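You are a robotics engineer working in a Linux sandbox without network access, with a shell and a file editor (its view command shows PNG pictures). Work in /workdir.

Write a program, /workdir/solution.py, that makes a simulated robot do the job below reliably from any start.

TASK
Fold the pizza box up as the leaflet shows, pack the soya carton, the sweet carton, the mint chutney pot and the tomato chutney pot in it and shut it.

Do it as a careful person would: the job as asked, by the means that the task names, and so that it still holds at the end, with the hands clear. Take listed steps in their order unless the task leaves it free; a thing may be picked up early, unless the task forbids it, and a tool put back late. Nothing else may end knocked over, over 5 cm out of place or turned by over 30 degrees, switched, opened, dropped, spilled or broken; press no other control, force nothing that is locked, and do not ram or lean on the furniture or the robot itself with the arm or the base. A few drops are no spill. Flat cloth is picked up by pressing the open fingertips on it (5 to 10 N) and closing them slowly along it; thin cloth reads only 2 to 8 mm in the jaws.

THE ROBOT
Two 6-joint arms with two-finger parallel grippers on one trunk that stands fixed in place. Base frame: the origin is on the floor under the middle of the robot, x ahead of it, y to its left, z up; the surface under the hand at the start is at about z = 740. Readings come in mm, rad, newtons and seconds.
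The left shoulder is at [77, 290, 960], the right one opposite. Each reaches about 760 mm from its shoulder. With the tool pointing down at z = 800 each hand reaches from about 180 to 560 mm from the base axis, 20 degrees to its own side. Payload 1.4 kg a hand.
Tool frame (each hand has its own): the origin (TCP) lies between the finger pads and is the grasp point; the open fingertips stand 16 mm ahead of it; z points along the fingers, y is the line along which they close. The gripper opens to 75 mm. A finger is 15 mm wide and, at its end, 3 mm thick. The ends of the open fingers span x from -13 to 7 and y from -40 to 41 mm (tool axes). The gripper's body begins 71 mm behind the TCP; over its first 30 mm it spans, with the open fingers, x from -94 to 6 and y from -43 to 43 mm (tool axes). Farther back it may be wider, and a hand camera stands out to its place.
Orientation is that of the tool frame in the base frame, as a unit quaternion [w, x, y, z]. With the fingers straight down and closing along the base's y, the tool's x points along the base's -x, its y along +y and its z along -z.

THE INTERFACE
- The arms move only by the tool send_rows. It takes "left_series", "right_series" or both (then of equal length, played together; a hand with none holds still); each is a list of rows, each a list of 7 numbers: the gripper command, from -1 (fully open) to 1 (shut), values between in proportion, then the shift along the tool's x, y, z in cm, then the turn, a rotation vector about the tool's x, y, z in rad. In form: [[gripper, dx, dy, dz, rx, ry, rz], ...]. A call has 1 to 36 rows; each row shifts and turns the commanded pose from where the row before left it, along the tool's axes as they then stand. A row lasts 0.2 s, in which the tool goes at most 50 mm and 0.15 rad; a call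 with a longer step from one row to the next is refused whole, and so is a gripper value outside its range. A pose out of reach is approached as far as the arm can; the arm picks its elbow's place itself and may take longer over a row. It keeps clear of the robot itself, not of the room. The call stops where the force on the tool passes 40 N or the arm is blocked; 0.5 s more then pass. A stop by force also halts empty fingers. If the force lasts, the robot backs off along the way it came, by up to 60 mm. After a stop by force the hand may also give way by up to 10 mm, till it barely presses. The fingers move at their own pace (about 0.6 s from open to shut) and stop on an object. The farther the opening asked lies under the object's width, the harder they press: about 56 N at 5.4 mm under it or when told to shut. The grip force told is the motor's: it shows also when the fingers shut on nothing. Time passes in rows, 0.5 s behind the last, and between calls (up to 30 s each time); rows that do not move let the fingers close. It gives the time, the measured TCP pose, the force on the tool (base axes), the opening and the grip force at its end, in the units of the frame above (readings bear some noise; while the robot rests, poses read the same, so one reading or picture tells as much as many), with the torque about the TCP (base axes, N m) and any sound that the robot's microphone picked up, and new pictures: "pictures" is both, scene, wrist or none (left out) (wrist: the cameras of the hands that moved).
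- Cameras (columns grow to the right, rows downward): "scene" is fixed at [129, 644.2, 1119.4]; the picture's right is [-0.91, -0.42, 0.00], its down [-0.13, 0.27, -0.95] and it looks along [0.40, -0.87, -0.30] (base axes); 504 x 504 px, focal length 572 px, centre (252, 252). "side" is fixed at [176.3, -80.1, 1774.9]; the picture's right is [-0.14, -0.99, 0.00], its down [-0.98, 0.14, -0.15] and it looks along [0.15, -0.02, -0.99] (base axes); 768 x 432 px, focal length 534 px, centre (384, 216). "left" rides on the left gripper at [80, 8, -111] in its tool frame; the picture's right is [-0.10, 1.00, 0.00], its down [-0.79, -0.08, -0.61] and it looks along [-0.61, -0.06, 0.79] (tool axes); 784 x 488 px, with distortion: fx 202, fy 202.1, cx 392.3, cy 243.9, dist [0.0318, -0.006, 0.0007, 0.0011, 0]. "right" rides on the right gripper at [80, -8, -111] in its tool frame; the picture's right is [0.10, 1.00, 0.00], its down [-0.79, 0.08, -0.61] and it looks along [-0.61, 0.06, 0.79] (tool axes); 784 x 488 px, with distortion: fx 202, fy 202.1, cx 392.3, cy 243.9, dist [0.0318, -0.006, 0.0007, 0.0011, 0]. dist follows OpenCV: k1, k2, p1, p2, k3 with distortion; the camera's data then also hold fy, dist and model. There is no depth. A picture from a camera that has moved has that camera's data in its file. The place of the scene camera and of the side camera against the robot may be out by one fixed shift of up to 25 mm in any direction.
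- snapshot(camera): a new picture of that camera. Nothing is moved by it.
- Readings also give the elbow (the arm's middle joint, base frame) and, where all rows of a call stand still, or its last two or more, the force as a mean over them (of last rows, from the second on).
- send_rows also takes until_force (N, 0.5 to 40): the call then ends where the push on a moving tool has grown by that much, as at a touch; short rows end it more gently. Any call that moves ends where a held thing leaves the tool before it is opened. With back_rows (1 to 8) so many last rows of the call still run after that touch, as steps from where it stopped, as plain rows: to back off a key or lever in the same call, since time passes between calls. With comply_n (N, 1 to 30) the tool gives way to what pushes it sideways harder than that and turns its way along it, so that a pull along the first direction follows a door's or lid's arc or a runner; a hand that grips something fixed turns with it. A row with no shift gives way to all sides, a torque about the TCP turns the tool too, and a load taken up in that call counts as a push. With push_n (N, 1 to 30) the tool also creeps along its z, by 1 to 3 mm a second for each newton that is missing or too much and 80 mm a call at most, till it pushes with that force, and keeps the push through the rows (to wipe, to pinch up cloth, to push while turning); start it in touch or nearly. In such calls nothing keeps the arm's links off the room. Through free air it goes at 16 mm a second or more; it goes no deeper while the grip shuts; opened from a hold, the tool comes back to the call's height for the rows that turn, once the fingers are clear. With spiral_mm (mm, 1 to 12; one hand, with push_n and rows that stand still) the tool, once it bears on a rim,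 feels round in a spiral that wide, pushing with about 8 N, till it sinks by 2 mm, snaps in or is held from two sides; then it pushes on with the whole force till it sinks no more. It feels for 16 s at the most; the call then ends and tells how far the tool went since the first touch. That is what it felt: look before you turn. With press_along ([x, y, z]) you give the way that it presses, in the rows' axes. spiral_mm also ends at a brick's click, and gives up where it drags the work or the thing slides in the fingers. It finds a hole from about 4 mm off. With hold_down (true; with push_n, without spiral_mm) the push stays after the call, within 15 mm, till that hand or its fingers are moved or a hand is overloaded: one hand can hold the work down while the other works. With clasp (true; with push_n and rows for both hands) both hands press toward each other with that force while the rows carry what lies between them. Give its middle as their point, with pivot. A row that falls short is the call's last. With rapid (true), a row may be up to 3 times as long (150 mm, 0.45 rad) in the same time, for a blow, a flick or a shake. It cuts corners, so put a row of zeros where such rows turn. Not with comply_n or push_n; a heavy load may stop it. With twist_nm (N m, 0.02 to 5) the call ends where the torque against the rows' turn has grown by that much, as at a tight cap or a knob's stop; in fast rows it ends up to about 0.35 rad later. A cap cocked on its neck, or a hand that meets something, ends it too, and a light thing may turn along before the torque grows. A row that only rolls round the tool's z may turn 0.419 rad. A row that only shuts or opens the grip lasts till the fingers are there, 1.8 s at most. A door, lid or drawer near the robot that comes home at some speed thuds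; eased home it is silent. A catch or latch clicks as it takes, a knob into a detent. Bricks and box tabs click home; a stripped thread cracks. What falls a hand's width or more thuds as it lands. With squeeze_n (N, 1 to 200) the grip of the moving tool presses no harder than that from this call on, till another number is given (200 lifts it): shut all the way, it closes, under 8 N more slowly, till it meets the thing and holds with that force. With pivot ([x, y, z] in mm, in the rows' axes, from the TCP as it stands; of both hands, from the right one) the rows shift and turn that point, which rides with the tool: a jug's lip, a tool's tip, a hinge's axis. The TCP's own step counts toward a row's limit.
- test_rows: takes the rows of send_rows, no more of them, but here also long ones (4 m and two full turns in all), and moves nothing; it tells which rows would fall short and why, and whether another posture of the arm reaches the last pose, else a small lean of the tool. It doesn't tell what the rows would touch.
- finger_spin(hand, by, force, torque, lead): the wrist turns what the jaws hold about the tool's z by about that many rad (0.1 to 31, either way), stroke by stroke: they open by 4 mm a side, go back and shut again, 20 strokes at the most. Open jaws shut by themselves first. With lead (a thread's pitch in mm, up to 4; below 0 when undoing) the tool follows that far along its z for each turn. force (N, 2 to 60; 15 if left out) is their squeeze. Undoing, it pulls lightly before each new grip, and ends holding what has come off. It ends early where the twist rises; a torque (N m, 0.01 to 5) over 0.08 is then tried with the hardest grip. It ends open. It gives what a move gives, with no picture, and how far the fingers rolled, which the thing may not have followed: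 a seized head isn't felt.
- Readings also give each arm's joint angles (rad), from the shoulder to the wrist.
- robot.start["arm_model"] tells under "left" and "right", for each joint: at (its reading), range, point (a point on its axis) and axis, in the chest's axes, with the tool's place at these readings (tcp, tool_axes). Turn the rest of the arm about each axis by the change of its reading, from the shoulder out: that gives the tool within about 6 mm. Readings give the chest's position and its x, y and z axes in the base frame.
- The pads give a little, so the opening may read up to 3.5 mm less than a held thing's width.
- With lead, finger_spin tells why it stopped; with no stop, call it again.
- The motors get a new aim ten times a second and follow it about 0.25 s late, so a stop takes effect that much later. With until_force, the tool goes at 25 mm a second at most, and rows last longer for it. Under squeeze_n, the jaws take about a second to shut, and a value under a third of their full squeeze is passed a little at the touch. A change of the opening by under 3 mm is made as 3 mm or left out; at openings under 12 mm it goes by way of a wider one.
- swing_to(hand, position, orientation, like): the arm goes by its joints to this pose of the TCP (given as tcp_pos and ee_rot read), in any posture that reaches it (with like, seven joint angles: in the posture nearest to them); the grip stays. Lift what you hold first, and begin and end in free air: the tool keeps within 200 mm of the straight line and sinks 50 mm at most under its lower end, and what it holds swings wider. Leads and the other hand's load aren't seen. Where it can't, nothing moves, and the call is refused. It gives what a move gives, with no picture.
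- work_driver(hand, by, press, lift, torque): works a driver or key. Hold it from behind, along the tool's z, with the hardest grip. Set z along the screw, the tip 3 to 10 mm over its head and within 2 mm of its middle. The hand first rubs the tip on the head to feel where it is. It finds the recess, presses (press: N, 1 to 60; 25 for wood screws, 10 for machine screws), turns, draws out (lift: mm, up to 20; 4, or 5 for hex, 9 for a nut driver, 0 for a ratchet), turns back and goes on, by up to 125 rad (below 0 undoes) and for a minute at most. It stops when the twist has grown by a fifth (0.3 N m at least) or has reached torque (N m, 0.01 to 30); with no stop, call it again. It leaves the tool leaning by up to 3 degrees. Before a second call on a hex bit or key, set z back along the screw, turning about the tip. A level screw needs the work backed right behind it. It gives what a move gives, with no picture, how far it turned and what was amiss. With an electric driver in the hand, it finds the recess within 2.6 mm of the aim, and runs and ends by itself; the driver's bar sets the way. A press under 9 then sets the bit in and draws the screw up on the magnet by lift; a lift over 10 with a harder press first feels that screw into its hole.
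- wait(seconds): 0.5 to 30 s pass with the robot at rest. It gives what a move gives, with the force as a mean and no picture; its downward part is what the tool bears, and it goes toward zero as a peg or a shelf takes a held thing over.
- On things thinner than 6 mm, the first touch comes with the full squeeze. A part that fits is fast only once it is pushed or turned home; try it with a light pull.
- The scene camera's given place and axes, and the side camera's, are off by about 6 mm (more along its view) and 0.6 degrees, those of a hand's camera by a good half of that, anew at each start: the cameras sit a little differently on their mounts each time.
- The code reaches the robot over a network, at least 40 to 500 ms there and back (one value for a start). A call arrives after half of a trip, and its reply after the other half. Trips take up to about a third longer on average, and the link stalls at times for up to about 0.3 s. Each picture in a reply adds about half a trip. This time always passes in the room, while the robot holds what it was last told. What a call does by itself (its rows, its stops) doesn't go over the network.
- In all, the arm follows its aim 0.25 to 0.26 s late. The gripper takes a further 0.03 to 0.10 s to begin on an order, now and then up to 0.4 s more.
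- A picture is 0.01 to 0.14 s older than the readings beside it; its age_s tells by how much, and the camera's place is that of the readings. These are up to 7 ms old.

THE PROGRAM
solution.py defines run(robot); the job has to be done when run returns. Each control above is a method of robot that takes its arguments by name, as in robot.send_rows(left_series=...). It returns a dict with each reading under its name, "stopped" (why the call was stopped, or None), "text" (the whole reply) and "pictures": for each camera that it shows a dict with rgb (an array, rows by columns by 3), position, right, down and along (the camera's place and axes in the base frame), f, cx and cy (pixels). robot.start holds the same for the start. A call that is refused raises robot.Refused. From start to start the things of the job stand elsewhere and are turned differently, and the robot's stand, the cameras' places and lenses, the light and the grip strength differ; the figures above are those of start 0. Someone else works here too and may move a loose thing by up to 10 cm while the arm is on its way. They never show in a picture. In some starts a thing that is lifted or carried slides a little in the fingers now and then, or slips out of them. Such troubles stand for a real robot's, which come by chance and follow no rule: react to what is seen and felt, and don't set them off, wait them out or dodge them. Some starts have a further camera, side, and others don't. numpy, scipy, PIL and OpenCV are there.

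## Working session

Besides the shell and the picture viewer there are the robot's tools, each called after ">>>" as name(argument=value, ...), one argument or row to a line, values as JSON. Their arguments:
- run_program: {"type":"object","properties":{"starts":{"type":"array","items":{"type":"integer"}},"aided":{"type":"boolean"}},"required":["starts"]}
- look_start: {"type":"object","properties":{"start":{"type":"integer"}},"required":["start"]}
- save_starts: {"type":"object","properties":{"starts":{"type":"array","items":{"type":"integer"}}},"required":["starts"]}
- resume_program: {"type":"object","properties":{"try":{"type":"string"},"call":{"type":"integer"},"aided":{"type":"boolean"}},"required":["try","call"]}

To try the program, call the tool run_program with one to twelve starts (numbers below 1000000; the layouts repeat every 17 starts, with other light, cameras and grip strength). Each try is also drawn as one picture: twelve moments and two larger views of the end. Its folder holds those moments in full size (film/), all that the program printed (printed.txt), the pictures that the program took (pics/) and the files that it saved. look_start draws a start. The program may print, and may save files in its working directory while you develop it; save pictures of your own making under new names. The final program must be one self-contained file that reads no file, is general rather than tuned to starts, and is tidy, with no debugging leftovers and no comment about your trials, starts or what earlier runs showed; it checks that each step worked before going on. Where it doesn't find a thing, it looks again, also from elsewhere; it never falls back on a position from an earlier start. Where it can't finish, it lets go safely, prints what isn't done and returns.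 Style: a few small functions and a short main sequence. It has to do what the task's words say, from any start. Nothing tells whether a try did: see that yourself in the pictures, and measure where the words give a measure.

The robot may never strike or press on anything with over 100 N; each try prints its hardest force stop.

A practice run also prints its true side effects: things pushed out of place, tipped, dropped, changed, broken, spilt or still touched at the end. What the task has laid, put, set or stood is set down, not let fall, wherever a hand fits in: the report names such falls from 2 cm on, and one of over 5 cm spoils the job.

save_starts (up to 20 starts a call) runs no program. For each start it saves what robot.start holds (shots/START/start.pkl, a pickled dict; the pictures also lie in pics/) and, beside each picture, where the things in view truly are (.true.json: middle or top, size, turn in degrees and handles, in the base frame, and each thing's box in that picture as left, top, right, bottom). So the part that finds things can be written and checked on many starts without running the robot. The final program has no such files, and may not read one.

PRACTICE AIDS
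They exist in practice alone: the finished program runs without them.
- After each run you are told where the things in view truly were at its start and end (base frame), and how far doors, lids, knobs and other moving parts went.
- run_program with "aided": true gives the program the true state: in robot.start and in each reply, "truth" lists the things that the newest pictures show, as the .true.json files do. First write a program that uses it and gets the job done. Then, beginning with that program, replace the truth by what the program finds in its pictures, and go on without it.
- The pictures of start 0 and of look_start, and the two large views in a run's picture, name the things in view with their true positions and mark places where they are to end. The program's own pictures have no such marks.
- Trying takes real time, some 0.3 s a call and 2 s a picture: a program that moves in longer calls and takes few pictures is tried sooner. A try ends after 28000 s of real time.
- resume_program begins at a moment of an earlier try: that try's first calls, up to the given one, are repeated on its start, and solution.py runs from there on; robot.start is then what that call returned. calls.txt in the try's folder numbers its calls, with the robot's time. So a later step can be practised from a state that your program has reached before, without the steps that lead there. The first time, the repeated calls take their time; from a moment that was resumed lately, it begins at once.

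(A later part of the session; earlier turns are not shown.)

```bash
cd /workdir && cat src/i_items.py src/j_pack.py src/j_towel.py
```

```text
# ---------------------------------------------------------------- finding the snacks

BOARD = 8.0                 # the thickness of the board on which the snacks are served
GRAIN, PATTERN = 1.5, 38    # mm per pixel of the views in which snacks are sought, and half a pattern's width in pixels


class Snack(NamedTuple):
    """A carton has a white label in a coloured border, a pot a coloured disc in a white rim; label holds their half sizes."""
    name: str
    size: tuple
    label: tuple
    hues: tuple
    place: tuple            # x, y and the heading of the hand in the box frame

    @property
    def round(self):
        return self.size[0] == self.size[1]

    def outline(self, grow=0.0):
        a, b = vec(*self.label) + grow
        if self.round:
            return a * vec(*[(c, s, 0) for s, c in map(sincos, range(0, 360, 9))])
        corners = vec((a, b, 0), (-a, b, 0), (-a, -b, 0), (a, -b, 0))
        return np.vstack([np.linspace(p, q, 10, endpoint=False) for p, q in zip(corners, np.roll(corners, -1, 0))])


SNACKS = (Snack('soya carton', (100, 52, 32), (44.5, 20.5), (15, 64), (-38, -7, -90)),
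          Snack('sweet carton', (72, 42, 24), (31.8, 16.8), (65, 95), (30, 7, 0)),
          Snack('mint chutney pot', (46, 46, 30), (20, 20), (100, 190), (35, -42, -95)),
          Snack('tomato chutney pot', (46, 46, 30), (20, 20), (-60, 34), (17, 62, -103)))


def colour_share(colours, hues, pale=0.25):
    """How fully, from 0 to 1, colours are of a hue; what is paler than `pale` doesn't count."""
    red, green, blue = np.moveaxis(np.log(colours + 4), -1, 0)
    chroma = red - green - 0.05 + 1j * (green - blue - 0.08)
    hue = np.degrees(np.angle(chroma))
    return (((hue - hues[0]) % 360 < hues[1] - hues[0]) * np.clip((np.abs(chroma) / pale - 1) / 2, 0, 1)).astype(np.float32)


def band(snack, yaw, inner, outer, part=range(40)):
    """A pattern that takes the mean between two outlines of a snack's top, along some or all of their points."""
    edges = [snack.outline(grow).take(part, 0, mode='wrap') for grow in (outer, inner)]
    pattern = np.zeros((2 * PATTERN + 1,) * 2, np.float32)
    for value, edge in zip((1, 0), edges if len(part) == 40 else [np.vstack([edges[0], edges[1][::-1]])]):
        cv2.fillPoly(pattern, [np.round(((edge @ rz(-yaw))[:, :2] / GRAIN + PATTERN) * 16).astype(np.int32)], value, shift=4)
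    return pattern / pattern.sum()


def mean_over(values, pattern):
    return cv2.matchTemplate(values, pattern, cv2.TM_CCORR)


def pot_likeness(snack, colours):
    """How much each place of a view from above looks like a pot; its lid may glare, so that the thin white rim counts most."""
    ridge = cv2.morphologyEx(np.log(colours.min(2) + 10), cv2.MORPH_TOPHAT, cv2.getStructuringElement(cv2.MORPH_ELLIPSE, (7, 7)))
    rim = mean_over(np.clip(ridge / 0.2, 0, 1), band(snack, 0, 0, 2.5) - band(snack, 0, -5, -2.5))
    yield 0, rim * np.clip(1.5 * mean_over(colour_share(colours, snack.hues, 0.08), band(snack, 0, -20, -1)), 0, 1)


def carton_likeness(snack, colours):
    """For each heading, how much each place of a view from above looks like a carton; the label's two faintest edges count."""
    light, share, pale = np.log(colours.min(2) + 10), colour_share(colours, snack.hues, 0.15), 1 - colour_share(colours, (0, 360), 0.3)
    for yaw in range(0, 180, 6):
        edges = np.sort([mean_over(light, band(snack, yaw, -4, -1.5, side) - band(snack, yaw, 1.5, 3.5, side))
                         for side in (range(first, first + 11) for first in range(0, 40, 10))], 0)
        yield yaw, (np.tanh(edges[:2] / 0.4).mean(0) * np.tanh(2 * mean_over(share, band(snack, yaw, -0.3, 3)))
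                    * mean_over(pale, band(snack, yaw, -13, -3)))


def spot(snack, picture, camera, around, radius, least=0.46):
    """The middle of a snack's top and its heading, near a point that lies at the top's height; None if it isn't there."""
    likeness = pot_likeness if snack.round else carton_likeness
    grid, best = table_grid(-radius - 60, radius + 60, -radius - 60, radius + 60, GRAIN, 0) + around, (0,)
    for yaw, scores in likeness(snack, colours_at(picture, project(picture, camera, grid))):
        _, score, _, (column, row) = cv2.minMaxLoc(scores)
        best = max(best, (score, *grid[row + PATTERN, column + PATTERN], yaw))
    SCORE[0] = best[0]  #dev
    return vec(*best[1:]) if best[0] > least else None


def fit_top(snack, picture, camera, found):
    """Refines what spot found on the label's edge, whose size also tells the height."""
    def cost(change):
        middle = found[:3] + vec(*change[:2], 0) + change[2] * (found[:3] - camera[0]) / (found[2] - camera[0][2])
        rings = vec(snack.outline(1.6), snack.outline(-1.6)) @ rz(-found[3] - change[3]) + middle
        outside, inside = colours_at(picture, project(picture, camera, rings))[..., 2].mean(1)
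        return (inside - outside if snack.round else outside - inside), vec(*middle, found[3] + change[3])

    simplex = np.vstack([np.zeros(4), np.diag([1.0, 1.0, 4.0, 2.0])])
    return cost(minimize(lambda change: cost(change)[0], np.zeros(4), method='Nelder-Mead',
                         options=dict(initial_simplex=simplex, xatol=0.05, fatol=0.02)).x)[1]


SCORE = [0, 0]  #dev


# ---------------------------------------------------------------- packing

SNACK_VIEWS = [((350, 170, 950), (170, 12, 170)), ((430, 120, 900), (110, 20, 130)), ((420, 330, 930), (215, 15, 200)),
               ((270, 230, 920), (165, 0, 0)), ((360, -10, 900), (150, 20, 130))]
SQUEEZE = 10.0


def search_snacks(arm, snacks):
    """Looks over the table till all these snacks have been seen, and notes where they are."""
    missing = list(snacks)
    for point, way in SNACK_VIEWS:
        picture = arm.picture(tip_at(point, down(*way), OPEN))
        for snack in list(missing):
            found = spot(snack, picture, arm.world.camera(picture), vec(400, 170, TABLE + BOARD + snack.size[2]), 360)
            D('search', snack.name[:5], found, '%.2f' % SCORE[0], quiet=True)  #dev
            if found is not None:
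                arm.job.snacks[snack] = found
                missing.remove(snack)
        if not missing:
            return
    raise Stuck(f'the {missing[0].name} was not found')


def measure(arm, snack, picture, around, radius, least=0.46):
    """The middle of a snack's top and its heading in a near picture, or None."""
    camera = arm.world.camera(picture)
    found = spot(snack, picture, camera, around[:3], radius, least)
    found = found if found is None else fit_top(snack, picture, camera, found)
    D('measure', snack.name[:5], found, '%.2f' % SCORE[0], true_item(snack))  #dev
    return found


def holding(snack, top, yaw, lean, jaws=None):
    """The aim of a hand at this heading and lean that has the middle of a snack's top at a point."""
    return tip_at(top[:3] - 18 * EZ, down(yaw, lean, yaw), jaws)


def berth(world, snack):
    """Where the middle of a snack's top is to lie in the box, and the heading of the hand that sets it down."""
    x, y, yaw = snack.place
    return world.origin + world.axes @ vec(x, y, 2 * HALF_CARD + snack.size[2]), world.state[2] + yaw


def choose_hold(arm, snack):
    """The heading and lean of the hand with which it reaches a snack and, as well as may be, its berth."""
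    def merit(hold):
        there, here = arm.ease_over(holding(snack, top, *hold)), arm.ease_over(holding(snack, *berth(arm.world, snack), hold[1]))
        return 9 * min(there, 0.03) + min(there, here, 0.2) + 0.01 * there - 0.001 * abs(hold[1] - 18)

    top = arm.job.snacks[snack]
    yaws = np.arange(0, 360, 30) if snack.round else top[3] + vec(0, 180)
    return max(((yaw, lean) for yaw in yaws for lean in range(-6, 35, 4)), key=merit)


def approach(arm, snack):
    """Brings the open hand over a snack, wherever that now lies, and tells the hold to take it with.

    Where glare hides it from near by, the place at which it was just seen from afar has to do.
    """
    snacks, just_seen = arm.job.snacks, False
    for _ in range(5):
        yaw, lean = choose_hold(arm, snack)
        picture = arm.picture(holding(snack, snacks[snack], yaw, lean, OPEN).shifted(60 * EZ), height=TABLE + 110, squeeze_n=200)
        before, found = snacks[snack], measure(arm, snack, picture, snacks[snack], 120)
        if found is None and just_seen:
            return yaw, lean
        just_seen = found is None
        if just_seen:
            search_snacks(arm, [snack])
            continue
        snacks[snack], turn = found, 0 if snack.round else wrap(2 * (found[3] - yaw)) / 2
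        if np.linalg.norm(found[:2] - before[:2]) < 18 and abs(turn) < 12:
            return yaw + turn, lean
    raise Stuck(f'the {snack.name} was not found')


def holds(arm, snack):
    return arm.grip > 2 and abs(arm.width - snack.size[1] + 2) < 7


def lower(arm, aim, *heights):
    """Comes down to an aim by way of some heights over it, and tells whether it got there; it rises again if it lands on something."""
    for stage in (aim.shifted(height * EZ) for height in (*heights, 0)):
        arm.move(stage, step=12, free=stage.jaws is not None or stage.p[2] > aim.p[2])
        if arm.pose()[0][2] - stage.p[2] < 12:
            arm.settle(stage, 1.7)
        if arm.pose()[0][2] - stage.p[2] > 6:
            D('landed', arm.pose()[0] - stage.p, stage.p[2] - aim.p[2])  #dev
            arm.move(aim.shifted(64 * EZ), step=12, free=True)
            return False
    D('down', arm.pose()[0] - aim.p, quiet=aim.jaws is not None)  #dev
    return True


def pick(arm, snack, yaw, lean):
    """Takes a snack and, unless a wall is in the jaws with it, lifts it over the walls; gives the aim at which it was taken."""
    top = arm.job.snacks[snack].copy()
    top[2] = np.clip(top[2] + 3 - snack.size[2], TABLE + 2, TABLE + BOARD) + snack.size[2]
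    aim, in_box = holding(snack, top, yaw, lean), np.linalg.norm(top[:2] - arm.world.origin[:2]) < 100
    if lower(arm, aim._replace(jaws=snack.size[1] + (10 if in_box else 20)), 28):
        arm.work_jaws(0, SQUEEZE)
        D('grasp', arm.width, arm.grip, 'lean', lean)  #dev
        if arm.width > snack.size[1] + HALF_CARD:
            arm.work_jaws(snack.size[1] + 12)
    if holds(arm, snack):
        arm.move(aim.shifted(58 * EZ), step=15, free=True)
    return aim


def carry(arm, aim):
    """Carries a snack most of the way to an aim in a low arch, since it tilts on the way and must not catch on a wall."""
    start, end = arm.meant, arm.solve(aim.p, aim.R)[0]
    arch = [Aim(*arm.pose(start + share * (end - start))) for share in (0.2, 0.8)]
    arm.move(*(arm.above(stop, stop.p[2] + 20) for stop in arch), by_joints=True, step=25, turn=0.14)


def release(arm, snack):
    arm.work_jaws(snack.size[1] + 7)
    arm.move(Aim(*arm.pose()).shifted(60 * EZ), step=12, free=True)


def put(arm, snack, lean):
    """Carries a snack over its berth, sees how it sits in the jaws, and sets it down there; tells whether it did."""
    world = arm.world
    for again in (False, True):
        if again:
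            look(arm, jaws=None)
        goal, yaw = berth(world, snack)
        while lean < 38 and arm.ease_over(holding(snack, goal, yaw, lean)) < 0.04:
            lean += 2
        aim = holding(snack, goal, yaw, lean)
        carry(arm, aim.shifted(64 * EZ))
        picture = arm.picture(aim.shifted(64 * EZ), height=0, step=25)
        p, R = arm.pose()
        held = p + R @ TIP + 18 * EZ
        found = measure(arm, snack, picture, held, 25, 0.3)
        slid = NO_FORCE if found is None else np.clip(R @ ((found[:3] - held) @ R * (1, 0, 1)), (-20, -20, -8), (20, 20, 2))
        D('over', 'slid', slid, arm.width, 'lean', lean)  #dev
        if (again or world.has_stayed(picture)) and lower(arm, aim.shifted(-slid), 60, 36, 18):
            arm.job.snacks[snack] = vec(*goal, yaw)
            return True
    return False


def fits(world, snack, top):
    """Whether a snack with its top here stands on the box's floor, clear of where the wings and the flap come down."""
    x, y, z = ((snack.outline(4) @ rz(-top[3]) + top[:3] - world.origin) @ world.axes).T
    return np.abs(x).max() < 82 and y.min() > -77 and y.max() < 96 and z[0] < snack.size[2] + 18


def is_packed(arm, snack, picture):
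    """Whether a snack is seen to stand well in the box; one that was set down there but doesn't show is looked at from near by."""
    snacks, found = arm.job.snacks, measure(arm, snack, picture, berth(arm.world, snack)[0], 60)
    if found is not None:
        snacks[snack] = found
    elif fits(arm.world, snack, snacks[snack]):
        approach(arm, snack)
    return fits(arm.world, snack, snacks[snack])


def pack_snack(arm, snack):
    """Takes a snack to the box. One that can't be set down there goes back to where it stood, so that it is never let fall."""
    yaw, lean = approach(arm, snack)
    taken_at = pick(arm, snack, yaw, lean)
    try:
        if holds(arm, snack) and put(arm, snack, lean):
            return release(arm, snack)
    except Stuck as mishap:
        print(f'With the {snack.name}: {mishap}.')
    if not holds(arm, snack):
        return arm.withdraw(min(OPEN, arm.width + 25), TABLE + 100)
    arm.travel(taken_at.shifted(60 * EZ), height=TABLE + 100)
    arm.move(taken_at, step=12)
    release(arm, snack)


# ---------------------------------------------------------------- the towel

def beside_blank(world):
    return world.origin + world.axes @ vec(-180, 250, 20)


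def reaching(arm, point, lean, jaws):
    """The aim of a hand that points away from its shoulder, with its fingertips at a point."""
    inward = heading(links(arm.hand)[0][1] - point)
    return tip_at(point, down(inward, lean, inward), jaws)


def towel_middle(picture, camera, around):
    """The middle of the biggest patch of red checks near a point; None if there is none."""
    grid = table_grid(-300, 300, -300, 300, 3, 0) + around
    red = (colour_share(colours_at(picture, project(picture, camera, grid)), (-8, 24)) > 0.15).astype(np.uint8)
    _, _, patches, middles = cv2.connectedComponentsWithStats(cv2.morphologyEx(red, cv2.MORPH_CLOSE, np.ones((15, 15))))
    area, column, row = max(zip(patches[1:, cv2.CC_STAT_AREA], *middles[1:].T), default=(0, 0, 0))
    SCORE[0] = area  #dev
    return grid[round(row), round(column)] if area > 600 else None


def find_towel(arm, around):
    """Looks out toward a point for the towel."""
    shoulder = links(arm.hand)[0][1]
    far = min(np.linalg.norm((around - shoulder)[:2]) - 50, 545)
    picture = arm.picture(reaching(arm, shoulder + rz(heading(around - shoulder)) @ vec(far, 0, -60), np.interp(far, (400, 545), (14, 32)), OPEN))
    found = towel_middle(picture, arm.world.camera(picture), around)
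    D('towel', found, SCORE[0], SPY.T.get('towel', {}).get('centre'))  #dev
    return found


def move_towel(arm, start, goal):
    """Takes the crumpled towel a little before its middle and lays it with its middle at a goal."""
    def hold(middle, height, jaws=None):
        point = middle + back * inward + height * EZ
        return reaching(arm, point, np.interp(np.linalg.norm((point - shoulder)[:2]), (470, 600), (25, 44)), jaws)

    shoulder = links(arm.hand)[0][1]
    inward = rz(heading(shoulder - goal)) @ EX
    for back in range(25, 70, 5):
        if arm.margin(hold(goal, 70)) > 0.06:
            break
    arm.travel(hold(start, 80, OPEN), squeeze_n=200)
    arm.move(hold(start, -13), step=12)
    arm.work_jaws(0, 40)
    D('towel grip', arm.width, back)  #dev
    arm.follow(hold(goal, 45), hold(goal, 0), step=15)
    D('towel there', arm.width)  #dev
    arm.work_jaws(OPEN)
    arm.move(hold(goal, 85).shifted(50 * inward), step=15, free=True)
```

```bash
cd /workdir && cat src/k_main.py; cat src/h_two.py
```

```text
# ---------------------------------------------------------------- the steps

def room(job):
    """The y up to which the table is free of the snacks and their board."""
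    return min(top[1] for top in job.snacks.values()) - 72


def find_things(job):
    for arm in sorted((job.left, job.right), key=lambda arm: -SIDE[arm.hand] * arm.pose()[0][1]):
        arm.swing(arm.home)
    search_snacks(job.left, SNACKS)
    job.left.park()
    if room(job) < -70:
        raise Hopeless('the board stands where the box has to be folded')
    survey(job.right, np.arange(96, 265, 6.0) - job.world.state[2])
    if job.towel is None:
        job.towel = find_towel(job.right, beside_blank(job.world))
    place_box(job.right, vec(392, -205 if room(job) < 80 else -180, 184), 16)
    places = {'right': survey(job.right, np.arange(-8, 9, 4.0))}
    job.right.park()
    places['left'] = survey(job.left, np.arange(-8, 9, 4.0))
    job.world.join_arms(places)
    D('joined', job.world.state[:3])  #dev
    search_snacks(job.left, SNACKS)
    job.left.park()


def return_towel(job):
    """A towel that lay on the blank's edge has come along with it; it goes back to where it was."""
    if job.towel is None:
        return
    for first in (True, False, False):
        found = find_towel(job.right, (job.towel + beside_blank(job.world)) / 2 if first else job.towel)
        if found is None or np.linalg.norm(found - job.towel) < (35 if first else 28):
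            return
        place = job.world.state[:3].copy()
        move_towel(job.right, found, job.towel)
        look(job.right)
        if off(job.world.state[:3], place) > 50:
            raise Hopeless('the towel is caught on the blank')


def raise_sides(job):
    look(job.right)
    for side in ('side-', 'side+'):
        bend(job.left, job.right, side, vec(392, np.clip(room(job) - 225, -205, -180), 184))
    job.left.park()


def turn_ears(job):
    for holder, pusher, end, name in ((job.left, job.right, 1, 'back'), (job.right, job.left, -1, 'front')):
        ears = {side: name + mark for side, mark in ((-1, ' ear-'), (1, ' ear+')) if job.world.angle(name + mark) < 45}
        if not ears:
            continue
        place_box(job.right, vec(372, np.clip(room(job) - 205, -195, -170), 187), 14)
        job.right.park()
        for side, ear in ears.items():
            job.world.expect(ear, 20, 25)
            turn_ear(holder, pusher, side, end)
            job.world.expect(ear, 65, 26)
        job.left.park()
        look(job.right, overhead(job.right, 0, 40 * end, 230, -90 * end))
        if min(map(job.world.angle, ears.values())) < 45:
            raise Stuck(f'a {name} ear does not stay turned in')


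def raise_front(job):
    if job.world.angle('front') < 25:
        place_box(job.right, ROLLING_PLACE - np.clip(60 - room(job), 0, 48) * EY)
        for crease, angle, doubt in (('front', 35, 15), ('top', 10, 5), ('inner', 10, 5)):
            job.world.expect(crease, angle, doubt)
        lift_front(job.right, job.left)
        job.left.park()
        look(job.right)
    if job.world.angle('front') < 25:
        raise Stuck('the front wall does not rise')


def double_front(job):
    place_box(job.right, ROLLING_PLACE)
    hold = pinch_side(job.right, 1, -1, 91)
    job.right.move(hold._replace(force=-20 * EZ))
    roll_front(job.left)
    if not pinch_roll(job.left):
        raise Stuck('the front wall does not roll over')
    for crease in ('front', 'top', 'inner', 'front ear+', 'front ear-', 'side+', 'side-'):
        job.world.expect(crease, 89.6, 0.5)
    job.right.follow(hold)
    job.right.withdraw(45, TABLE + 100)
    job.right.park()


def lock_front(job):
    if job.world.angle('front') < 75:
        double_front(job)
    elif not job.clicks:
        come_down(job.left, (60, -88.2, 25), down(0, 5), 45)
        if not pinch_roll(job.left):
            raise Stuck('the front wall is not in the jaws')
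    if not job.clicks:
        pull_box(job.left, PACKING_PLACE + 3 * EZ)
        press_tabs(job.left)
        job.left.park()
    if not job.clicks:
        raise Stuck('the tabs do not click home')
    look(job.right)


def crease_lid(job):
    place_box(job.right, PACKING_PLACE, 16)
    for crease in ('wing-', 'wing+', 'flap'):
        bend(job.left, job.right, crease, PACKING_PLACE)
    job.left.park()


def raise_back(job):
    if job.world.angle('back') < 15:
        place_box(job.right, PACKING_PLACE)
        job.right.park()
        job.world.expect('back', 30, 13)
        job.world.expect('lid', 3, 4)
        lift_lid(job.left, job.right)
        job.right.park()
        look(job.left)
    if job.world.angle('back') < 15:
        raise Stuck('the back wall does not rise')


def look_in_place(job):
    """A picture of the folded box where it is packed; if it has been pushed far from there, it is first fetched back."""
    for _ in range(3):
        picture = look(job.left)
        if off(job.world.state[:3], PACKING_PLACE) < 30:
            return picture
        fetch_box(job.left)
    raise Stuck('the box does not slide')


def pack_snacks(job):
    for _ in range(10):
        picture = look_in_place(job)
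        snack = next((snack for snack in SNACKS if not is_packed(job.left, snack, picture)), None)
        if snack is None:
            return
        pack_snack(job.left, snack)
    raise Hopeless(f'the {snack.name} could not be packed')


def is_shut(arm):
    """Whether the box's outline, seen aslant, is that of a shut box, and no snack shows."""
    picture, shut = arm.picture(arm.job.aim((165, -30, 290), down(0, 22), OPEN, on=CAMERA)), deepcopy(arm.world)
    for crease in ('back', 'lid', 'flap', 'back ear+', 'back ear-'):
        shut.expect(crease, 90, 5)
    found = shut.locate(picture, 100)
    blurred = blurred_outline(picture, shut.camera_at_box(picture, shut.state), shut.angles).mean()
    D('shut?', SCORE, '%.3f' % blurred, shut.angle('back'), shut.angle('lid'))  #dev
    hidden = all(measure(arm, snack, picture, berth(shut, snack)[0], 30) is None for snack in SNACKS)
    return found and hidden and blurred < 0.1 and shut.angle('back') + shut.angle('lid') > 170


def shut_lid(job):
    look_in_place(job)
    if job.splayed:
        job.left.park()
        square_wings(job.right)
    tuck_lid(job.left, job.right)
    job.left.park()
    job.right.park()
    if not is_shut(job.right):
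        raise Stuck('the lid does not stay shut')


STEPS = (('find the blank and the snacks', find_things), ('put the towel back', return_towel),
         ('raise the sides', raise_sides), ('turn the ears in', turn_ears),
         ('raise the front wall', raise_front), ('roll and lock the front wall', lock_front),
         ("crease the lid's wings and flap", crease_lid), ('raise the back wall', raise_back),
         ('pack the snacks', pack_snacks), ('shut the lid', shut_lid))
ATTEMPTS = 5


def clear_hands(job):
    """Both hands let go of the box and go home; one that is stopped on its way tries again after the other."""
    for arm in (job.left, job.right) * 2:
        if np.linalg.norm(arm.pose()[0] - arm.home.p) > 30:
            try:
                arm.withdraw(min(OPEN, arm.width + 25), TABLE + 110)
                arm.park()
                arm.swing(arm.home)
            except Stuck as mishap:
                print(f'On its way home, {mishap}.')


def persist(job, step):
    """Does a step; after a mishap it clears the hands, looks at the box again and goes on from what it sees."""
    for attempt in range(1, ATTEMPTS + 1):
        try:
            if attempt > 1 and step is not find_things:
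                arm = job.left if job.world.angle('back') > 10 else job.right
                look(arm)
                arm.park()
            return step(job)
        except Stuck as mishap:
            D('MISHAP', mishap); cp('m%d' % SPY.n)  #dev
            if attempt == ATTEMPTS or isinstance(mishap, Hopeless):
                raise
            clear_hands(job)


def run(robot):
    job = Job(robot)
    for done, (_, step) in enumerate(STEPS):
        try:
            persist(job, step)
        except Stuck as mishap:
            print(f'Stopped, because {mishap}. Not done: ' + '; '.join(what for what, _ in STEPS[done:]) + '.')
            break
    clear_hands(job)

# ---------------------------------------------------------------- folding with both hands

PACKING_PLACE = vec(365, -100, 182)     # x, y and heading of the box where both hands reach all of it
ROLLING_PLACE = vec(388, -180, 184)
WING = 86.0                             # the angle at which a wing both slips into the box and rubs on its side
HEEL = vec(-94, 0, -71)                 # the far lower edge of the gripper's body

# Stations of the hand that works the front: y and z of a fingertip, the lean, the jaws' width and the push along y and z.
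RAISE = vec((-211, 5, 28, 75, 0, 0), (-208, 0, 28, 75, 1, -1.5), (-188, 0, 28, 75, 1.5, -1), (-188, 10, 28, 75, 2.5, 0.5),
            (-187, 24, 28, 75, 2.5, 1), (-179, 42, 28, 75, 2.5, 1), (-160, 56, 28, 75, 2.5, 1), (-136, 68, 28, 75, 2, 0.5),
            (-112, 76, 28, 75, 2, 0), (-90, 78, 28, 75, 2, 0), (-125, 76, 28, 75, 0, 0), (-150, 125, 28, 75, 0, 0))
ROLL = vec((-190, 56, 26, 0, 0, 0), (-150, 58, 26, 0, 0, 0), (-128, 68, 26, 0, 1, 0), (-108, 75, 26, 10, 2, 0),
           (-88, 79, 24, 35, 3.5, 0), (-69, 78, 20, 60, 3.5, -1.5), (-55, 67, 15, 68, 2, -3), (-49, 51, 10, 68, 0, -4),
           (-53, 35, 6, 64, -1.5, -5), (-64, 23, 3, 56, -2.5, -5), (-74, 16, 1, 45, -3, -4), (-79, 14, 0, 24, -1, -2))
ROLL_AGAIN = vec((-140, 64, 50, 46, 0, 0), (-108, 69, 50, 46, 1.5, 0), (-88, 76, 50, 46, 3, 0), (-67, 77, 50, 46, 3.5, -1.5),
                 (-55, 67, 35, 50, 3, -3), (-49, 51, 20, 50, 2, -4), (-53, 35, 8, 46, 0, -5), (-64, 23, 3, 45, -2.5, -5), *ROLL[-2:])


def sweep_ear(arm, side, end):
    """Sweeps an ear round its upright crease, so far that it stays turned in and yet springs against the wall that rises."""
    job, R = arm.job, down(0, 22, 45 * end) if side < 0 else down(0, 18, 90 * end)
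    way = [vec(side * (86.5 - 46 * s), end * (88.2 + 46 * c), 31 - 8 * max(c, 0)) for s, c in map(sincos, np.linspace(-50, 156, 17))]
    way[0] = way[0] + (10 * side * (side > 0), 8 * end, 0)
    come_down(arm, way[0], R, 0)
    arm.move(*(job.aim(station, R) for station in way[1:]), step=8)
    for push in (0.7, 1.4, 2.1):
        if end * (arm.point() - way[-1])[1] > 2:
            arm.move(job.aim(way[-1], R, force=-push * end * EY))
    D('ear', arm.point() - way[-1])  #dev
    arm.move(*(job.aim(station, R) for station in way[-2:6:-1]), step=10)
    arm.move(job.aim(way[7] + 55 * EZ, R), step=15, free=True)


def pinch_side(arm, side, end, angle=87):
    """Pinches a side near the floor, leaning away from that end of the box; gives the aim that keeps the side upright."""
    y, lean = (-70, 35) if end > 0 else (50, 25)
    point, R = (87 * side, y, 10), ry((90 - angle) * side) @ down(-90 * end, lean, -90 * end)
    come_down(arm, (91 * side, y, 10), R, 62)
    arm.move(arm.job.aim(point, R, 30))
    if not 1 < arm.work_jaws(0, 30) < 6:
        raise Stuck('the side is not in the jaws')
    return arm.job.aim(point, R)


def turn_ear(holder, pusher, side, end):
    """One hand holds the box down by a side and keeps that upright; the other turns the side's ear."""
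    hold = pinch_side(holder, side, end)
    holder.move(hold._replace(force=-12 * EZ))
    sweep_ear(pusher, side, end)
    holder.move(hold)
    holder.withdraw(45, TABLE + 100)


def front_stations(job, table, finger):
    """The aims for a table of stations: finger is 1 for the fingertip nearer the lid, -1 for the other."""
    return [job.aim((60, y, z), rx(lean) @ down(0, np.interp(y, (-160, -80), (0, 5))), width, (0, *push), TIP - finger * width / 2 * EY)
            for y, z, lean, width, *push in table]


def reach_down(arm, aim):
    arm.travel(aim.shifted(60 * EZ), squeeze_n=200)
    arm.settle(aim.shifted(60 * EZ), 3)
    arm.move(aim, step=15, free=True)
    arm.settle(aim, 1.5)


def lift_front(holder, pusher):
    """One hand tips the box up by a side, so that a finger of the other gets under the front and can sweep it upright."""
    job, hold = holder.job, pinch_side(holder, 1, -1)
    way = front_stations(job, RAISE, -1)
    reach_down(pusher, way[0])
    tipped = Aim(hold.p + job.world.axes @ vec(0, 2, 17), job.world.axes @ rx(-3) @ ry(3) @ job.world.axes.T @ hold.R)
    holder.follow(tipped, step=5, free=True)
    holder.settle(tipped, 2)
    pusher.move(*way[1:3], step=7)
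    D('under', pusher.point(pusher.at), holder.point())  #dev
    holder.follow(hold, hold._replace(force=-20 * EZ), step=4)
    D('down', pusher.point(pusher.at), holder.point())  #dev
    pusher.follow(*way[3:], step=7)
    holder.follow(hold)
    holder.withdraw(45, TABLE + 100)


def roll_front(arm):
    """Pushes the front wall upright and rolls its top and inner wall over the ears, down into the box."""
    way = front_stations(arm.job, ROLL_AGAIN if arm.job.rolled else ROLL, 1)
    reach_down(arm, way[0])
    arm.job.rolled = True
    for crease, angle in (('front', 50), ('top', 40), ('inner', 35)):
        arm.world.expect(crease, angle, 15)
    for aim in way[1:]:
        if aim.force[2] > -2.5:
            arm.follow(aim, step=7)
        elif not arm.bear_down(aim, step=7):
            raise Stuck('the inner wall does not go down')
        D('roll', arm.point(arm.at)[1:], arm.force[2])  #dev


def pinch_roll(arm):
    """Closes the jaws over the rolled wall near its end, and tells whether its three layers lie between them."""
    aim = arm.job.aim((60, -88.2, 16), down(0, 5), 14)
    for _ in range(3):
        arm.follow(aim, step=7)
        if arm.point()[0] > 52:
            break
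        aim = aim.shifted((60 - arm.point()[0]) * arm.world.axes[:, 0])
    for press in (2, 4, 6):
        if arm.work_jaws(0, 25 + 5 * press) < 11.5:
            break
        D('jam', arm.point(), arm.width, arm.grip)  #dev
        arm.work_jaws(arm.width + 8)
        arm.follow(aim.shifted(-7 * EZ)._replace(jaws=None, force=-press * EZ))
    arm.work_jaws(0, 40)
    D('pinch', arm.point(), arm.width, arm.grip)  #dev
    return 6.5 < arm.width < 11.5 and arm.point()[2] < 30


def press_tabs(arm):
    """Pinches the rolled wall, which lines the tabs up, and leans the gripper's heel on it; as the pinch slackens they go home."""
    job, point = arm.job, vec(*arm.point()[:2], 17) + 3 * EX
    arm.work_jaws(11)
    arm.follow(job.aim(point + 5 * EZ, down(0, -22)), turn=0.05)
    for press in (21, 24, 26, 28):
        arm.follow(job.aim(point + 2 * EZ, down(0, -25), at=HEEL), step=3)
        arm.work_jaws(0, 30)
        arm.follow(job.aim(point, down(0, -25), force=-press * EZ, at=HEEL), step=3, squeeze_n=8)
        arm.work_jaws(12)
        D('press', press, arm.point(), vec(*job.reply['left_force']))  #dev
        if job.clicks:
            break
    arm.follow(job.aim(point + 5 * EZ, down(0, -22), 14), job.aim(point + 22 * EZ, down(0, -10), 45))
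    arm.move(job.aim(point + 60 * EZ, down(0, 5), OPEN), step=15)


def pinch_wing(arm, side):
    """Pinches a wing, which leaves it leaning out a little; it is its rubbing on the side that keeps the lid shut."""
    name, R = 'wing+' if side > 0 else 'wing-', down(90, (90 - WING) * side)
    come_down(arm, folded(name, vec(98 * side, 259, 0), {name: WING}), R, 45)
    if not 1 < arm.work_jaws(0, 20) < 6:
        raise Stuck('the wing is not in the jaws')
    arm.world.expect(name, WING, 3)
    D('wing', arm.width)  #dev
    return R


def lift_lid(holder, lifter):
    """Holds the floor down, sets both wings and swings the back wall upright, with the lid, by a wing that pivots in the jaws."""
    def station(back, lid):
        point = folded('wing+', vec(110, 252, 0), {'back': back, 'lid': lid, 'wing+': WING})
        return lifter.job.aim(point, rx(0.28 * back) @ R, on=vec(-7, 0, 4))

    pin(holder, -20, -22, rx(27) @ down(0, 8), 0, 16)
    pinch_wing(lifter, -1)
    lifter.withdraw(30)
    D('let go')  #dev
    R = pinch_wing(lifter, 1)
    lifter.move(*(station(back, 4) for back in (5, 15, 30, 45, 60, 75, 84)), step=15)
    D('up')  #dev
    lifter.move(*(station(back, -1) for back in (75, 60, 45, 33)), step=15)
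    D('lifted', lifter.width)  #dev
    lifter.withdraw(30, lifter.pose()[0][2] + 60)
    lifter.move(Aim(*lifter.pose()).shifted(45 * lifter.world.axes[:, 0]))
    unpin(holder)


def fetch_box(arm):
    """Slides the folded box back to where it is packed, by the top of its front wall."""
    holds = [((x, -88, 37), down(0, lean)) for lean in (5, 15, 25) for x in (0, -40)]
    come_down(arm, *max(holds, key=lambda hold: min(arm.ease_over(arm.job.aim(*hold)), 0.1)), 40)
    if 5 < arm.work_jaws(0, 20) < 12:
        pull_box(arm, PACKING_PLACE)
    arm.withdraw(40)


def square_wings(arm):
    """Pinches the wings of the half raised lid square again, after they have caught on the sides."""
    angles, over_lid = {'back': arm.world.angle('back'), 'lid': arm.world.angle('lid'), 'wing+': 90}, TABLE + 270
    for point in folded('wing+', vec(102, 225, 0), angles) * vec((-1, 1, 1), (1, 1, 1)):
        arm.travel(arm.job.aim(point + 55 * EZ, down(90), 60), height=over_lid)
        come_down(arm, point, down(90), 60, point[2] + 55)
        arm.work_jaws(0, 20)
        D('square', arm.width, arm.point())  #dev
        arm.withdraw(40, TABLE + point[2] + 80)
        D('squared', arm.point())  #dev
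    arm.travel(arm.home, height=over_lid)
    arm.job.splayed = False


def on_lid(job, back, lid, press=0.0):
    """The aim of shut fingers that push the lid from behind: by its far edge while it overhangs, then by its face."""
    R, angles = rx(-30) @ down(0, 12), {'back': back, 'lid': lid}
    if back + lid < 77:
        return job.aim(folded('lid', vec(0, 314.7, -HALF_CARD), angles), R, 0, on=vec(0, 13.8, -19))
    return job.aim(folded('lid', vec(0, 272, -HALF_CARD), angles), R, 0, -press * EZ, on=TIP + np.interp(lid, (30, 90), (3, 0)) * EY)


def tuck_lid(guide, pusher):
    """One hand swings the lid down; the other holds the front wall and, like a shoehorn, guides the flap in behind it."""
    job = guide.job
    job.world.expect('back', 32, 12)
    job.world.expect('lid', 12, 10)
    come_down(guide, (15, -78, 60), rx(42) @ down(0, 10), 0, 90)
    guide.move(job.aim((15, -78, 48), rx(42) @ down(0, 10), force=-10 * EZ), step=4)
    pusher.travel(on_lid(job, 8, 5).shifted(job.world.axes @ vec(40, 50, 80)), height=0)
    pusher.move(on_lid(job, 8, 5).shifted(job.world.axes @ vec(0, 30, 0)), free=True)
    pusher.move(*(on_lid(job, back, 8) for back in np.linspace(8, 91, 7)), step=20)
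    for lids in ((20, 35), (48,), (61,)):
        pusher.move(*(on_lid(job, 90, lid) for lid in lids), step=10)
        if guide.point()[2] < 38:
            job.splayed = True
            pusher.move(on_lid(job, 80, 8), step=20)
            raise Stuck('a wing does not slip into the box')
    D('lid', pusher.point())  #dev
    job.world.expect('back', 45, 15)
    job.world.expect('lid', 30, 16)
    guide.move(job.aim((15, -74, 50), rx(18) @ down(0, 10), force=-2 * EZ), turn=0.05)
    D('horn', guide.point())  #dev
    pusher.move(*(on_lid(job, 90, lid) for lid in (68, 75, 82)), step=7)
    tucked = pusher.point()[2] < 85
    D('lid', pusher.point())  #dev
    if not tucked:
        pusher.move(on_lid(job, 90, 55), step=10)
    guide.move(Aim(*guide.pose()), *(job.aim(point, rx(25) @ down(0, 10)) for point in ((15, -92, 90), (15, -135, 110))), step=10)
    D('horn out')  #dev
    if tucked:
        pusher.move(on_lid(job, 90, 87), on_lid(job, 90, 90, 3), step=5)
        D('pressed', pusher.point())  #dev
    unpin(pusher)
```

```bash
cd /workdir && S=start55 W=170 ./sm 116 7 | head -70; echo ------; S=start49 W=170 ./sm 116 | head -40
```

```text
116_start55
468 ==7 t1002|469 L|469 measure soya None 0.07 T(332,220,780,2 t0)|470 measure soya [313 226 776 3] 0.94 T(332,220,780,2 t0)|479 grasp 51 7 lean 10|482 measure soya [396 -91 836 91] 0.85 T(391,-98,837,90 t0) back=23|482 over slid [-0 0 -1] 51 lean 10|483 L|485 measure soya [396 -89 836 92] 0.84 T(392,-96,837,91 t0)|485 over slid [-0 0 -2] 51 lean 10|501 down [-1 4 -0]|504 L|504 measure soya [388 -88 771 91] 0.95 T(398,-93,775,90 t0)|504 measure sweet None -0.00 T(329,299,772,2 t0)|505 measure sweet [308 306 768 3] 0.95 T(329,299,772,2 t0)|508 grasp 41 8 lean 6|511 measure sweet [327 -108 828 1] 0.86 T(336,-114,831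,0 t1)|511 over slid [0 0 -0] 41 lean 6|523 landed [0 -0 12] 0|525 L|527 measure sweet [322 -105 813 -0] 0.73 T(337,-110,839,0 t26)|527 over slid [-4 0 -8] 41 lean 6|537 down [-0 -0 5]|540 L|540 measure soya [390 -89 771 92] 0.90 T(400,-94,775,91 t0)|540 measure sweet [328 -107 781 168] 0.80 T(343,-111,799,0 t30)|540 measure mint None 0.00 T(339,67,778,2 t0)|541 measure mint [322 72 775 3] 0.84 T(339,67,778,2 t0)|548 grasp 44 11 lean 18|551 measure mint [322 -61 834 3] 0.45 T(335,-63,838,179 t0)|551 over slid [-0 -1 -4] 44 lean 18|559 down [0 -0 0]|562 L|562 measure soya [390 -89 771 92] 0.90 T(400,-94,775,91 t0)|562 measure sweet [329 -108 779 168] 0.82 T(343,-111,799,0 t30)|562 measure mint [323 -56 769 1] 0.92 T(335,-60,773,0 t0)|562 measure tomat None 0.01 T(336,142,778,2 t0)|563 measure tomat [317 146 775 3] 0.92 T(336,142,778,2 t0)|570 grasp 44 8 lean 26|573 measure tomat [343 -184 822 4] 0.36 T(354,-166,835,171 t0)|573 over slid [-4 -20 -8] 44 lean 26|593 down [1 -2 0]|596 L|596 measure soya [396 -81 771 93] 0.96 T(406,-87,775,93 t0)|596 measure sweet [325 -92 763 12] 0.94 T(336,-95,767,11 t0)|596 measure mint [320 -46 769 0] 0.91 T(332,-51,773,176 t0)|597 measure mint [320 -47 770 -0] 0.79 T(332,-51,773,176 t0)|604 grasp 44 9 lean 18|607 measure mint [320 -56 826 1] 0.52 T(334,-57,831,144 t0) @371,-102,180|607 over slid [-0 -1 -4] 44 lean 18|613 landed [-1 3 13] 0|615 L|617 measure mint [319 -54 827 3] 0.52 T(333,-60,843,148 t14)|617 over slid [0 0 -5] 44 lean 18|626 down [-0 -0 -2]|629 L|629 measure soya [395 -77 771 94] 0.95 T(405,-83,775,93 t0)|629 measure sweet [327 -101 763 11] 0.94 T(337,-104,767,10 t0)|629 measure mint None 0.21 T(332,-52,798,1 t79)|630 measure mint None 0.40 T(332,-52,798,1 t79)|635 MISHAP the mint chutney pot was not found|640 L|642 L|642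 measure soya [396 -77 770 94] 0.96 T(405,-83,775,93 t0)|642 measure sweet [327 -101 761 11] 0.95 T(337,-104,767,10 t0)|642 measure mint None 0.21 T(332,-52,798,1 t79)|643 measure mint None 0.39 T(332,-52,798,1 t79)|648 MISHAP the mint chutney pot was not found|653 L|655 L|655 measure soya [396 -77 770 94] 0.95 T(405,-83,775,93 t0)|655 measure sweet [327 -101 761 11] 0.95 T(337,-104,767,10 t0)|655 measure mint None 0.20 T(332,-52,798,1 t79)|656 measure mint None 0.39 T(332,-52,798,1 t79)|661 MISHAP the mint chutney pot was not found|666 L|668 L|668 measure soya [396 -77 770 94] 0.96 T(405,-83,775,93 t0)|668 measure sweet [327 -100 762 11] 0.94 T(337,-104,767,10 t0)|668 measure mint None 0.19 T(332,-52,798,1 t79)|669 measure mint None 0.39 T(332,-52,798,1 t79)|674 MISHAP the mint chutney pot was not found|679 L|681 L|681 measure soya [396 -77 770 94] 0.96 T(405,-83,775,93 t0)|681 measure sweet [327 -101 761 11] 0.94 T(337,-104,767,10 t0)|681 measure mint None 0.20 T(332,-52,798,1 t79)|682 measure mint None 0.42 T(332,-52,798,1 t79)|687 MISHAP the mint chutney pot was not found|EXC Stuck('the mint chutney pot was not found') ['experiment:1956', 'persist:1840', 'pack_snacks:1781', '<genexpr>:1781', 'is_packed:1567', 'approach:1479', 'search_snack|687 end t=1447|
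------

116_start49
10 survey 6 [458 -88 190] @478,-81,192|11 towel [675 -261 760] 2308 [698.0, -264.0, 763]|21 L|31 L|37 survey 6 [402 -170 178]|47 survey 9 [418 -162 180]|47 joined [403 -173 178]|49 ==0 t144|50 towel [607 -321 760] 2407 [633.0, -314.0, 759]|53 towel grip 11 25|55 towel there 10 @444,-128,198|58 L|58 MISHAP the towel is caught on the blank|EXC Hopeless('the towel is caught on the blank') ['experiment:1956', 'persist:1840', 'return_towel:1679']|58 end t=166|
```

```bash
cd /workdir && S=start64 W=190 ./sm 116 5 | head -110; ls runs/116_start64 runs/116_start55 | head -30
```

```text
116_start64
350 ==5 t660|371 edge 27 56 8 w-=48 near14|387 peak 79/0 85/0 94/3 100/4 122/3 152/-2 172/-3 6 w-=172|391 L wing-:92 w-=91|409 edge 27 47 8 w+=40 near10|425 peak 61/-1 69/-1 79/-2 87/-2 92/1 99/1 110/1 126/-1 146/-2 164/-4 169/-4 6 w+=165 near14|429 L wing+:91 w+=89|443 edge 27 60 9 flap=47|456 peak 84/1 98/3 116/3 132/2 145/1 3 flap=143|460 L flap:76 flap=75|461 ==6 t848|476 L @374,-97,183|491 wing 2 w-=87|493 let go|496 wing 2 w+=85| ## stopped 497 row 16 (left hand): the force on the tool passed its limit at 40 N (the reading|498 MISHAP stopped in row 16 (left hand): the force on the tool passed its limit at 40 N (the readings are from after the stop); the commanded pose is now the measured one s+=89 inner=97 top|507 L back:19 lid:6 wing+:88 wing-:86 back=15 lid=10 @370,-89,181|508 ==7 t939|509 L|509 measure soya None 0.10 T(381,186,780,79 t0)|510 measure soya [378 179 775 77] 0.87 T(381,186,780,79 t0)|516 grasp 51 11 lean 18|519 measure soya [397 -82 831 90] 0.55 T(405,-74,835,91 t1)|519 over slid [0 0 -6] 51 lean 18|533 down [-0 -0 -0]|536 L|536 measure soya [397 -85 772 90] 0.95 T(404,-77,775,91 t0)|536 measure sweet None 0.00 T(459,171,772,79 t0)|537 measure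 sweet [454 163 767 78] 0.93 T(459,171,772,79 t0)|543 grasp 41 12 lean 14|546 measure sweet [324 -101 825 -0] 0.90 T(329,-97,827,1 t0)|546 over slid [0 0 -3] 41 lean 14|562 down [-0 -0 0]|565 L|565 measure soya [396 -85 771 89] 0.96 T(404,-77,775,91 t0)|565 measure sweet [327 -104 763 -0] 0.95 T(335,-97,767,1 t0)|565 measure mint None -0.00 T(231,216,778,79 t0)|566 measure mint [230 213 772 1] 0.82 T(231,216,778,79 t0)|570 grasp 44 9 lean 2|573 measure mint [321 -49 832 0] 0.81 T(328,-46,834,166 t4)|573 over slid [0 1 -3] 43 lean 2|583 down [-0 0 1]|586 L|586 measure soya [397 -85 771 90] 0.95 T(404,-77,775,91 t0)|586 measure sweet [327 -104 763 0] 0.95 T(335,-97,767,1 t0)|586 measure mint [322 -54 767 3] 0.78 T(329,-48,773,166 t0)|586 measure tomat None 0.02 T(305,201,778,79 t0)|587 measure tomat [302 194 772 1] 0.78 T(305,201,778,79 t0)|596 grasp 44 9 lean 26|599 measure tomat [343 -126 847 4] 0.47 T(349,-150,831,68 t2)|599 over slid [6 20 2] 43 lean 26|619 landed [4 -6 7] 0 be+=70 back=5|621 L back=9|623 measure tomat [336 -123 822 3] 0.35 T(342,-140,807,69 t3)|623 over slid [5 20 2] 43 lean 26|634 landed [1 -1 12] 0 back=6|640 L back=8|640 measure soya [397 -85 770 90] 0.96 T(404,-77,775,91 t0)|640 measure sweet [328 -104 762 -0] 0.94 T(335,-97,767,1 t0)|640 measure mint [322 -54 768 4] 0.82 T(329,-48,773,166 t0)|640 measure tomat None 0.01 T(305,197,778,82 t0)|641 measure tomat [302 190 773 0] 0.95 T(305,197,778,82 t0)|644 grasp 44 9 lean 26|647 measure tomat [335 -158 834 -0] 0.53 T(346,-148,837,69 t1)|647 over slid [-0 -3 -2] 44 lean 26|655 down [0 -0 -0]|658 L|658 measure soya [397 -85 771 90] 0.96 T(404,-77,775,91 t0)|658 measure sweet [327 -104 762 0] 0.95 T(335,-97,767,1 t0)|658 measure mint [322 -54 768 2] 0.78 T(329,-48,773,166 t0)|658 measure tomat [345 -155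 766 3] 0.82 T(352,-145,773,68 t0)|658 ==8 t1166|659 L|668 MISHAP a wing does not slip into the box inner=96 top=83 w+=80 lid=62 @364,-12,184|677 L back:15 lid:40 be+=73 back=12 lid=44|679 L|692 L @378,-90,183|702 square 2 [-79 170 93] w-=91 @376,-91,182|704 squared [-76 173 154]|708 square 2 [83 169 90] w+=89|710 squared [85 170 158]|721 MISHAP a wing does not slip into the box w+=87 lid=59 @370,-11,185|730 L back:26 lid:35 top=84 be+=76 back=14 lid=46 be-=92 @370,-7,184|732 L|742 L top=83 @375,-90,183|750 square 2 [-82 162 97]|752 squared [-82 162 161]|756 square 2 [81 162 97] w+=89|758 squared [80 160 163]|768 MISHAP a wing does not slip into the box inner=92 top=87 w+=88 lid=59 @373,-40,187|777 L back:24 lid:39 be+=79 back=17 lid=46 be-=93|779 L|793 L inner=93 top=86 @374,-92,183|801 square 2 [-86 159 100] lid=45 w-=90|803 squared [-87 161 162]|809 square 2 [81 159 99] w+=89|811 squared [80 160 165]|820 MISHAP a wing does not slip into the box inner=88 top=91 w+=88 lid=57 @371,-38,182|829 L back:20 lid:42 lid=46 @371,-35,182|831 L|843 L inner=89 top=90 @375,-94,183|854 square 2 [-80 161 99] w-=91 @373,-95,182|856 squared [-80 161 161]|865 square 2 [81 158 100]|867 squared [82 158 162]|881 MISHAP a wing does not slip into the box inner=87 top=92 lid=57 @372,-41,185|EXC Stuck('a wing does not slip into the box') ['experiment:1956', 'persist:1840', 'shut_lid:1805', 'tuck_lid:1293']|881 end t=1589|
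runs/116_start55:
calls.txt
cps.pkl
film
film.png
log.pkl
pics
printed.txt
snk.pkl
solution.py

runs/116_start64:
calls.txt
cps.pkl
film
film.png
log.pkl
pics
printed.txt
snk.pkl
solution.py
```

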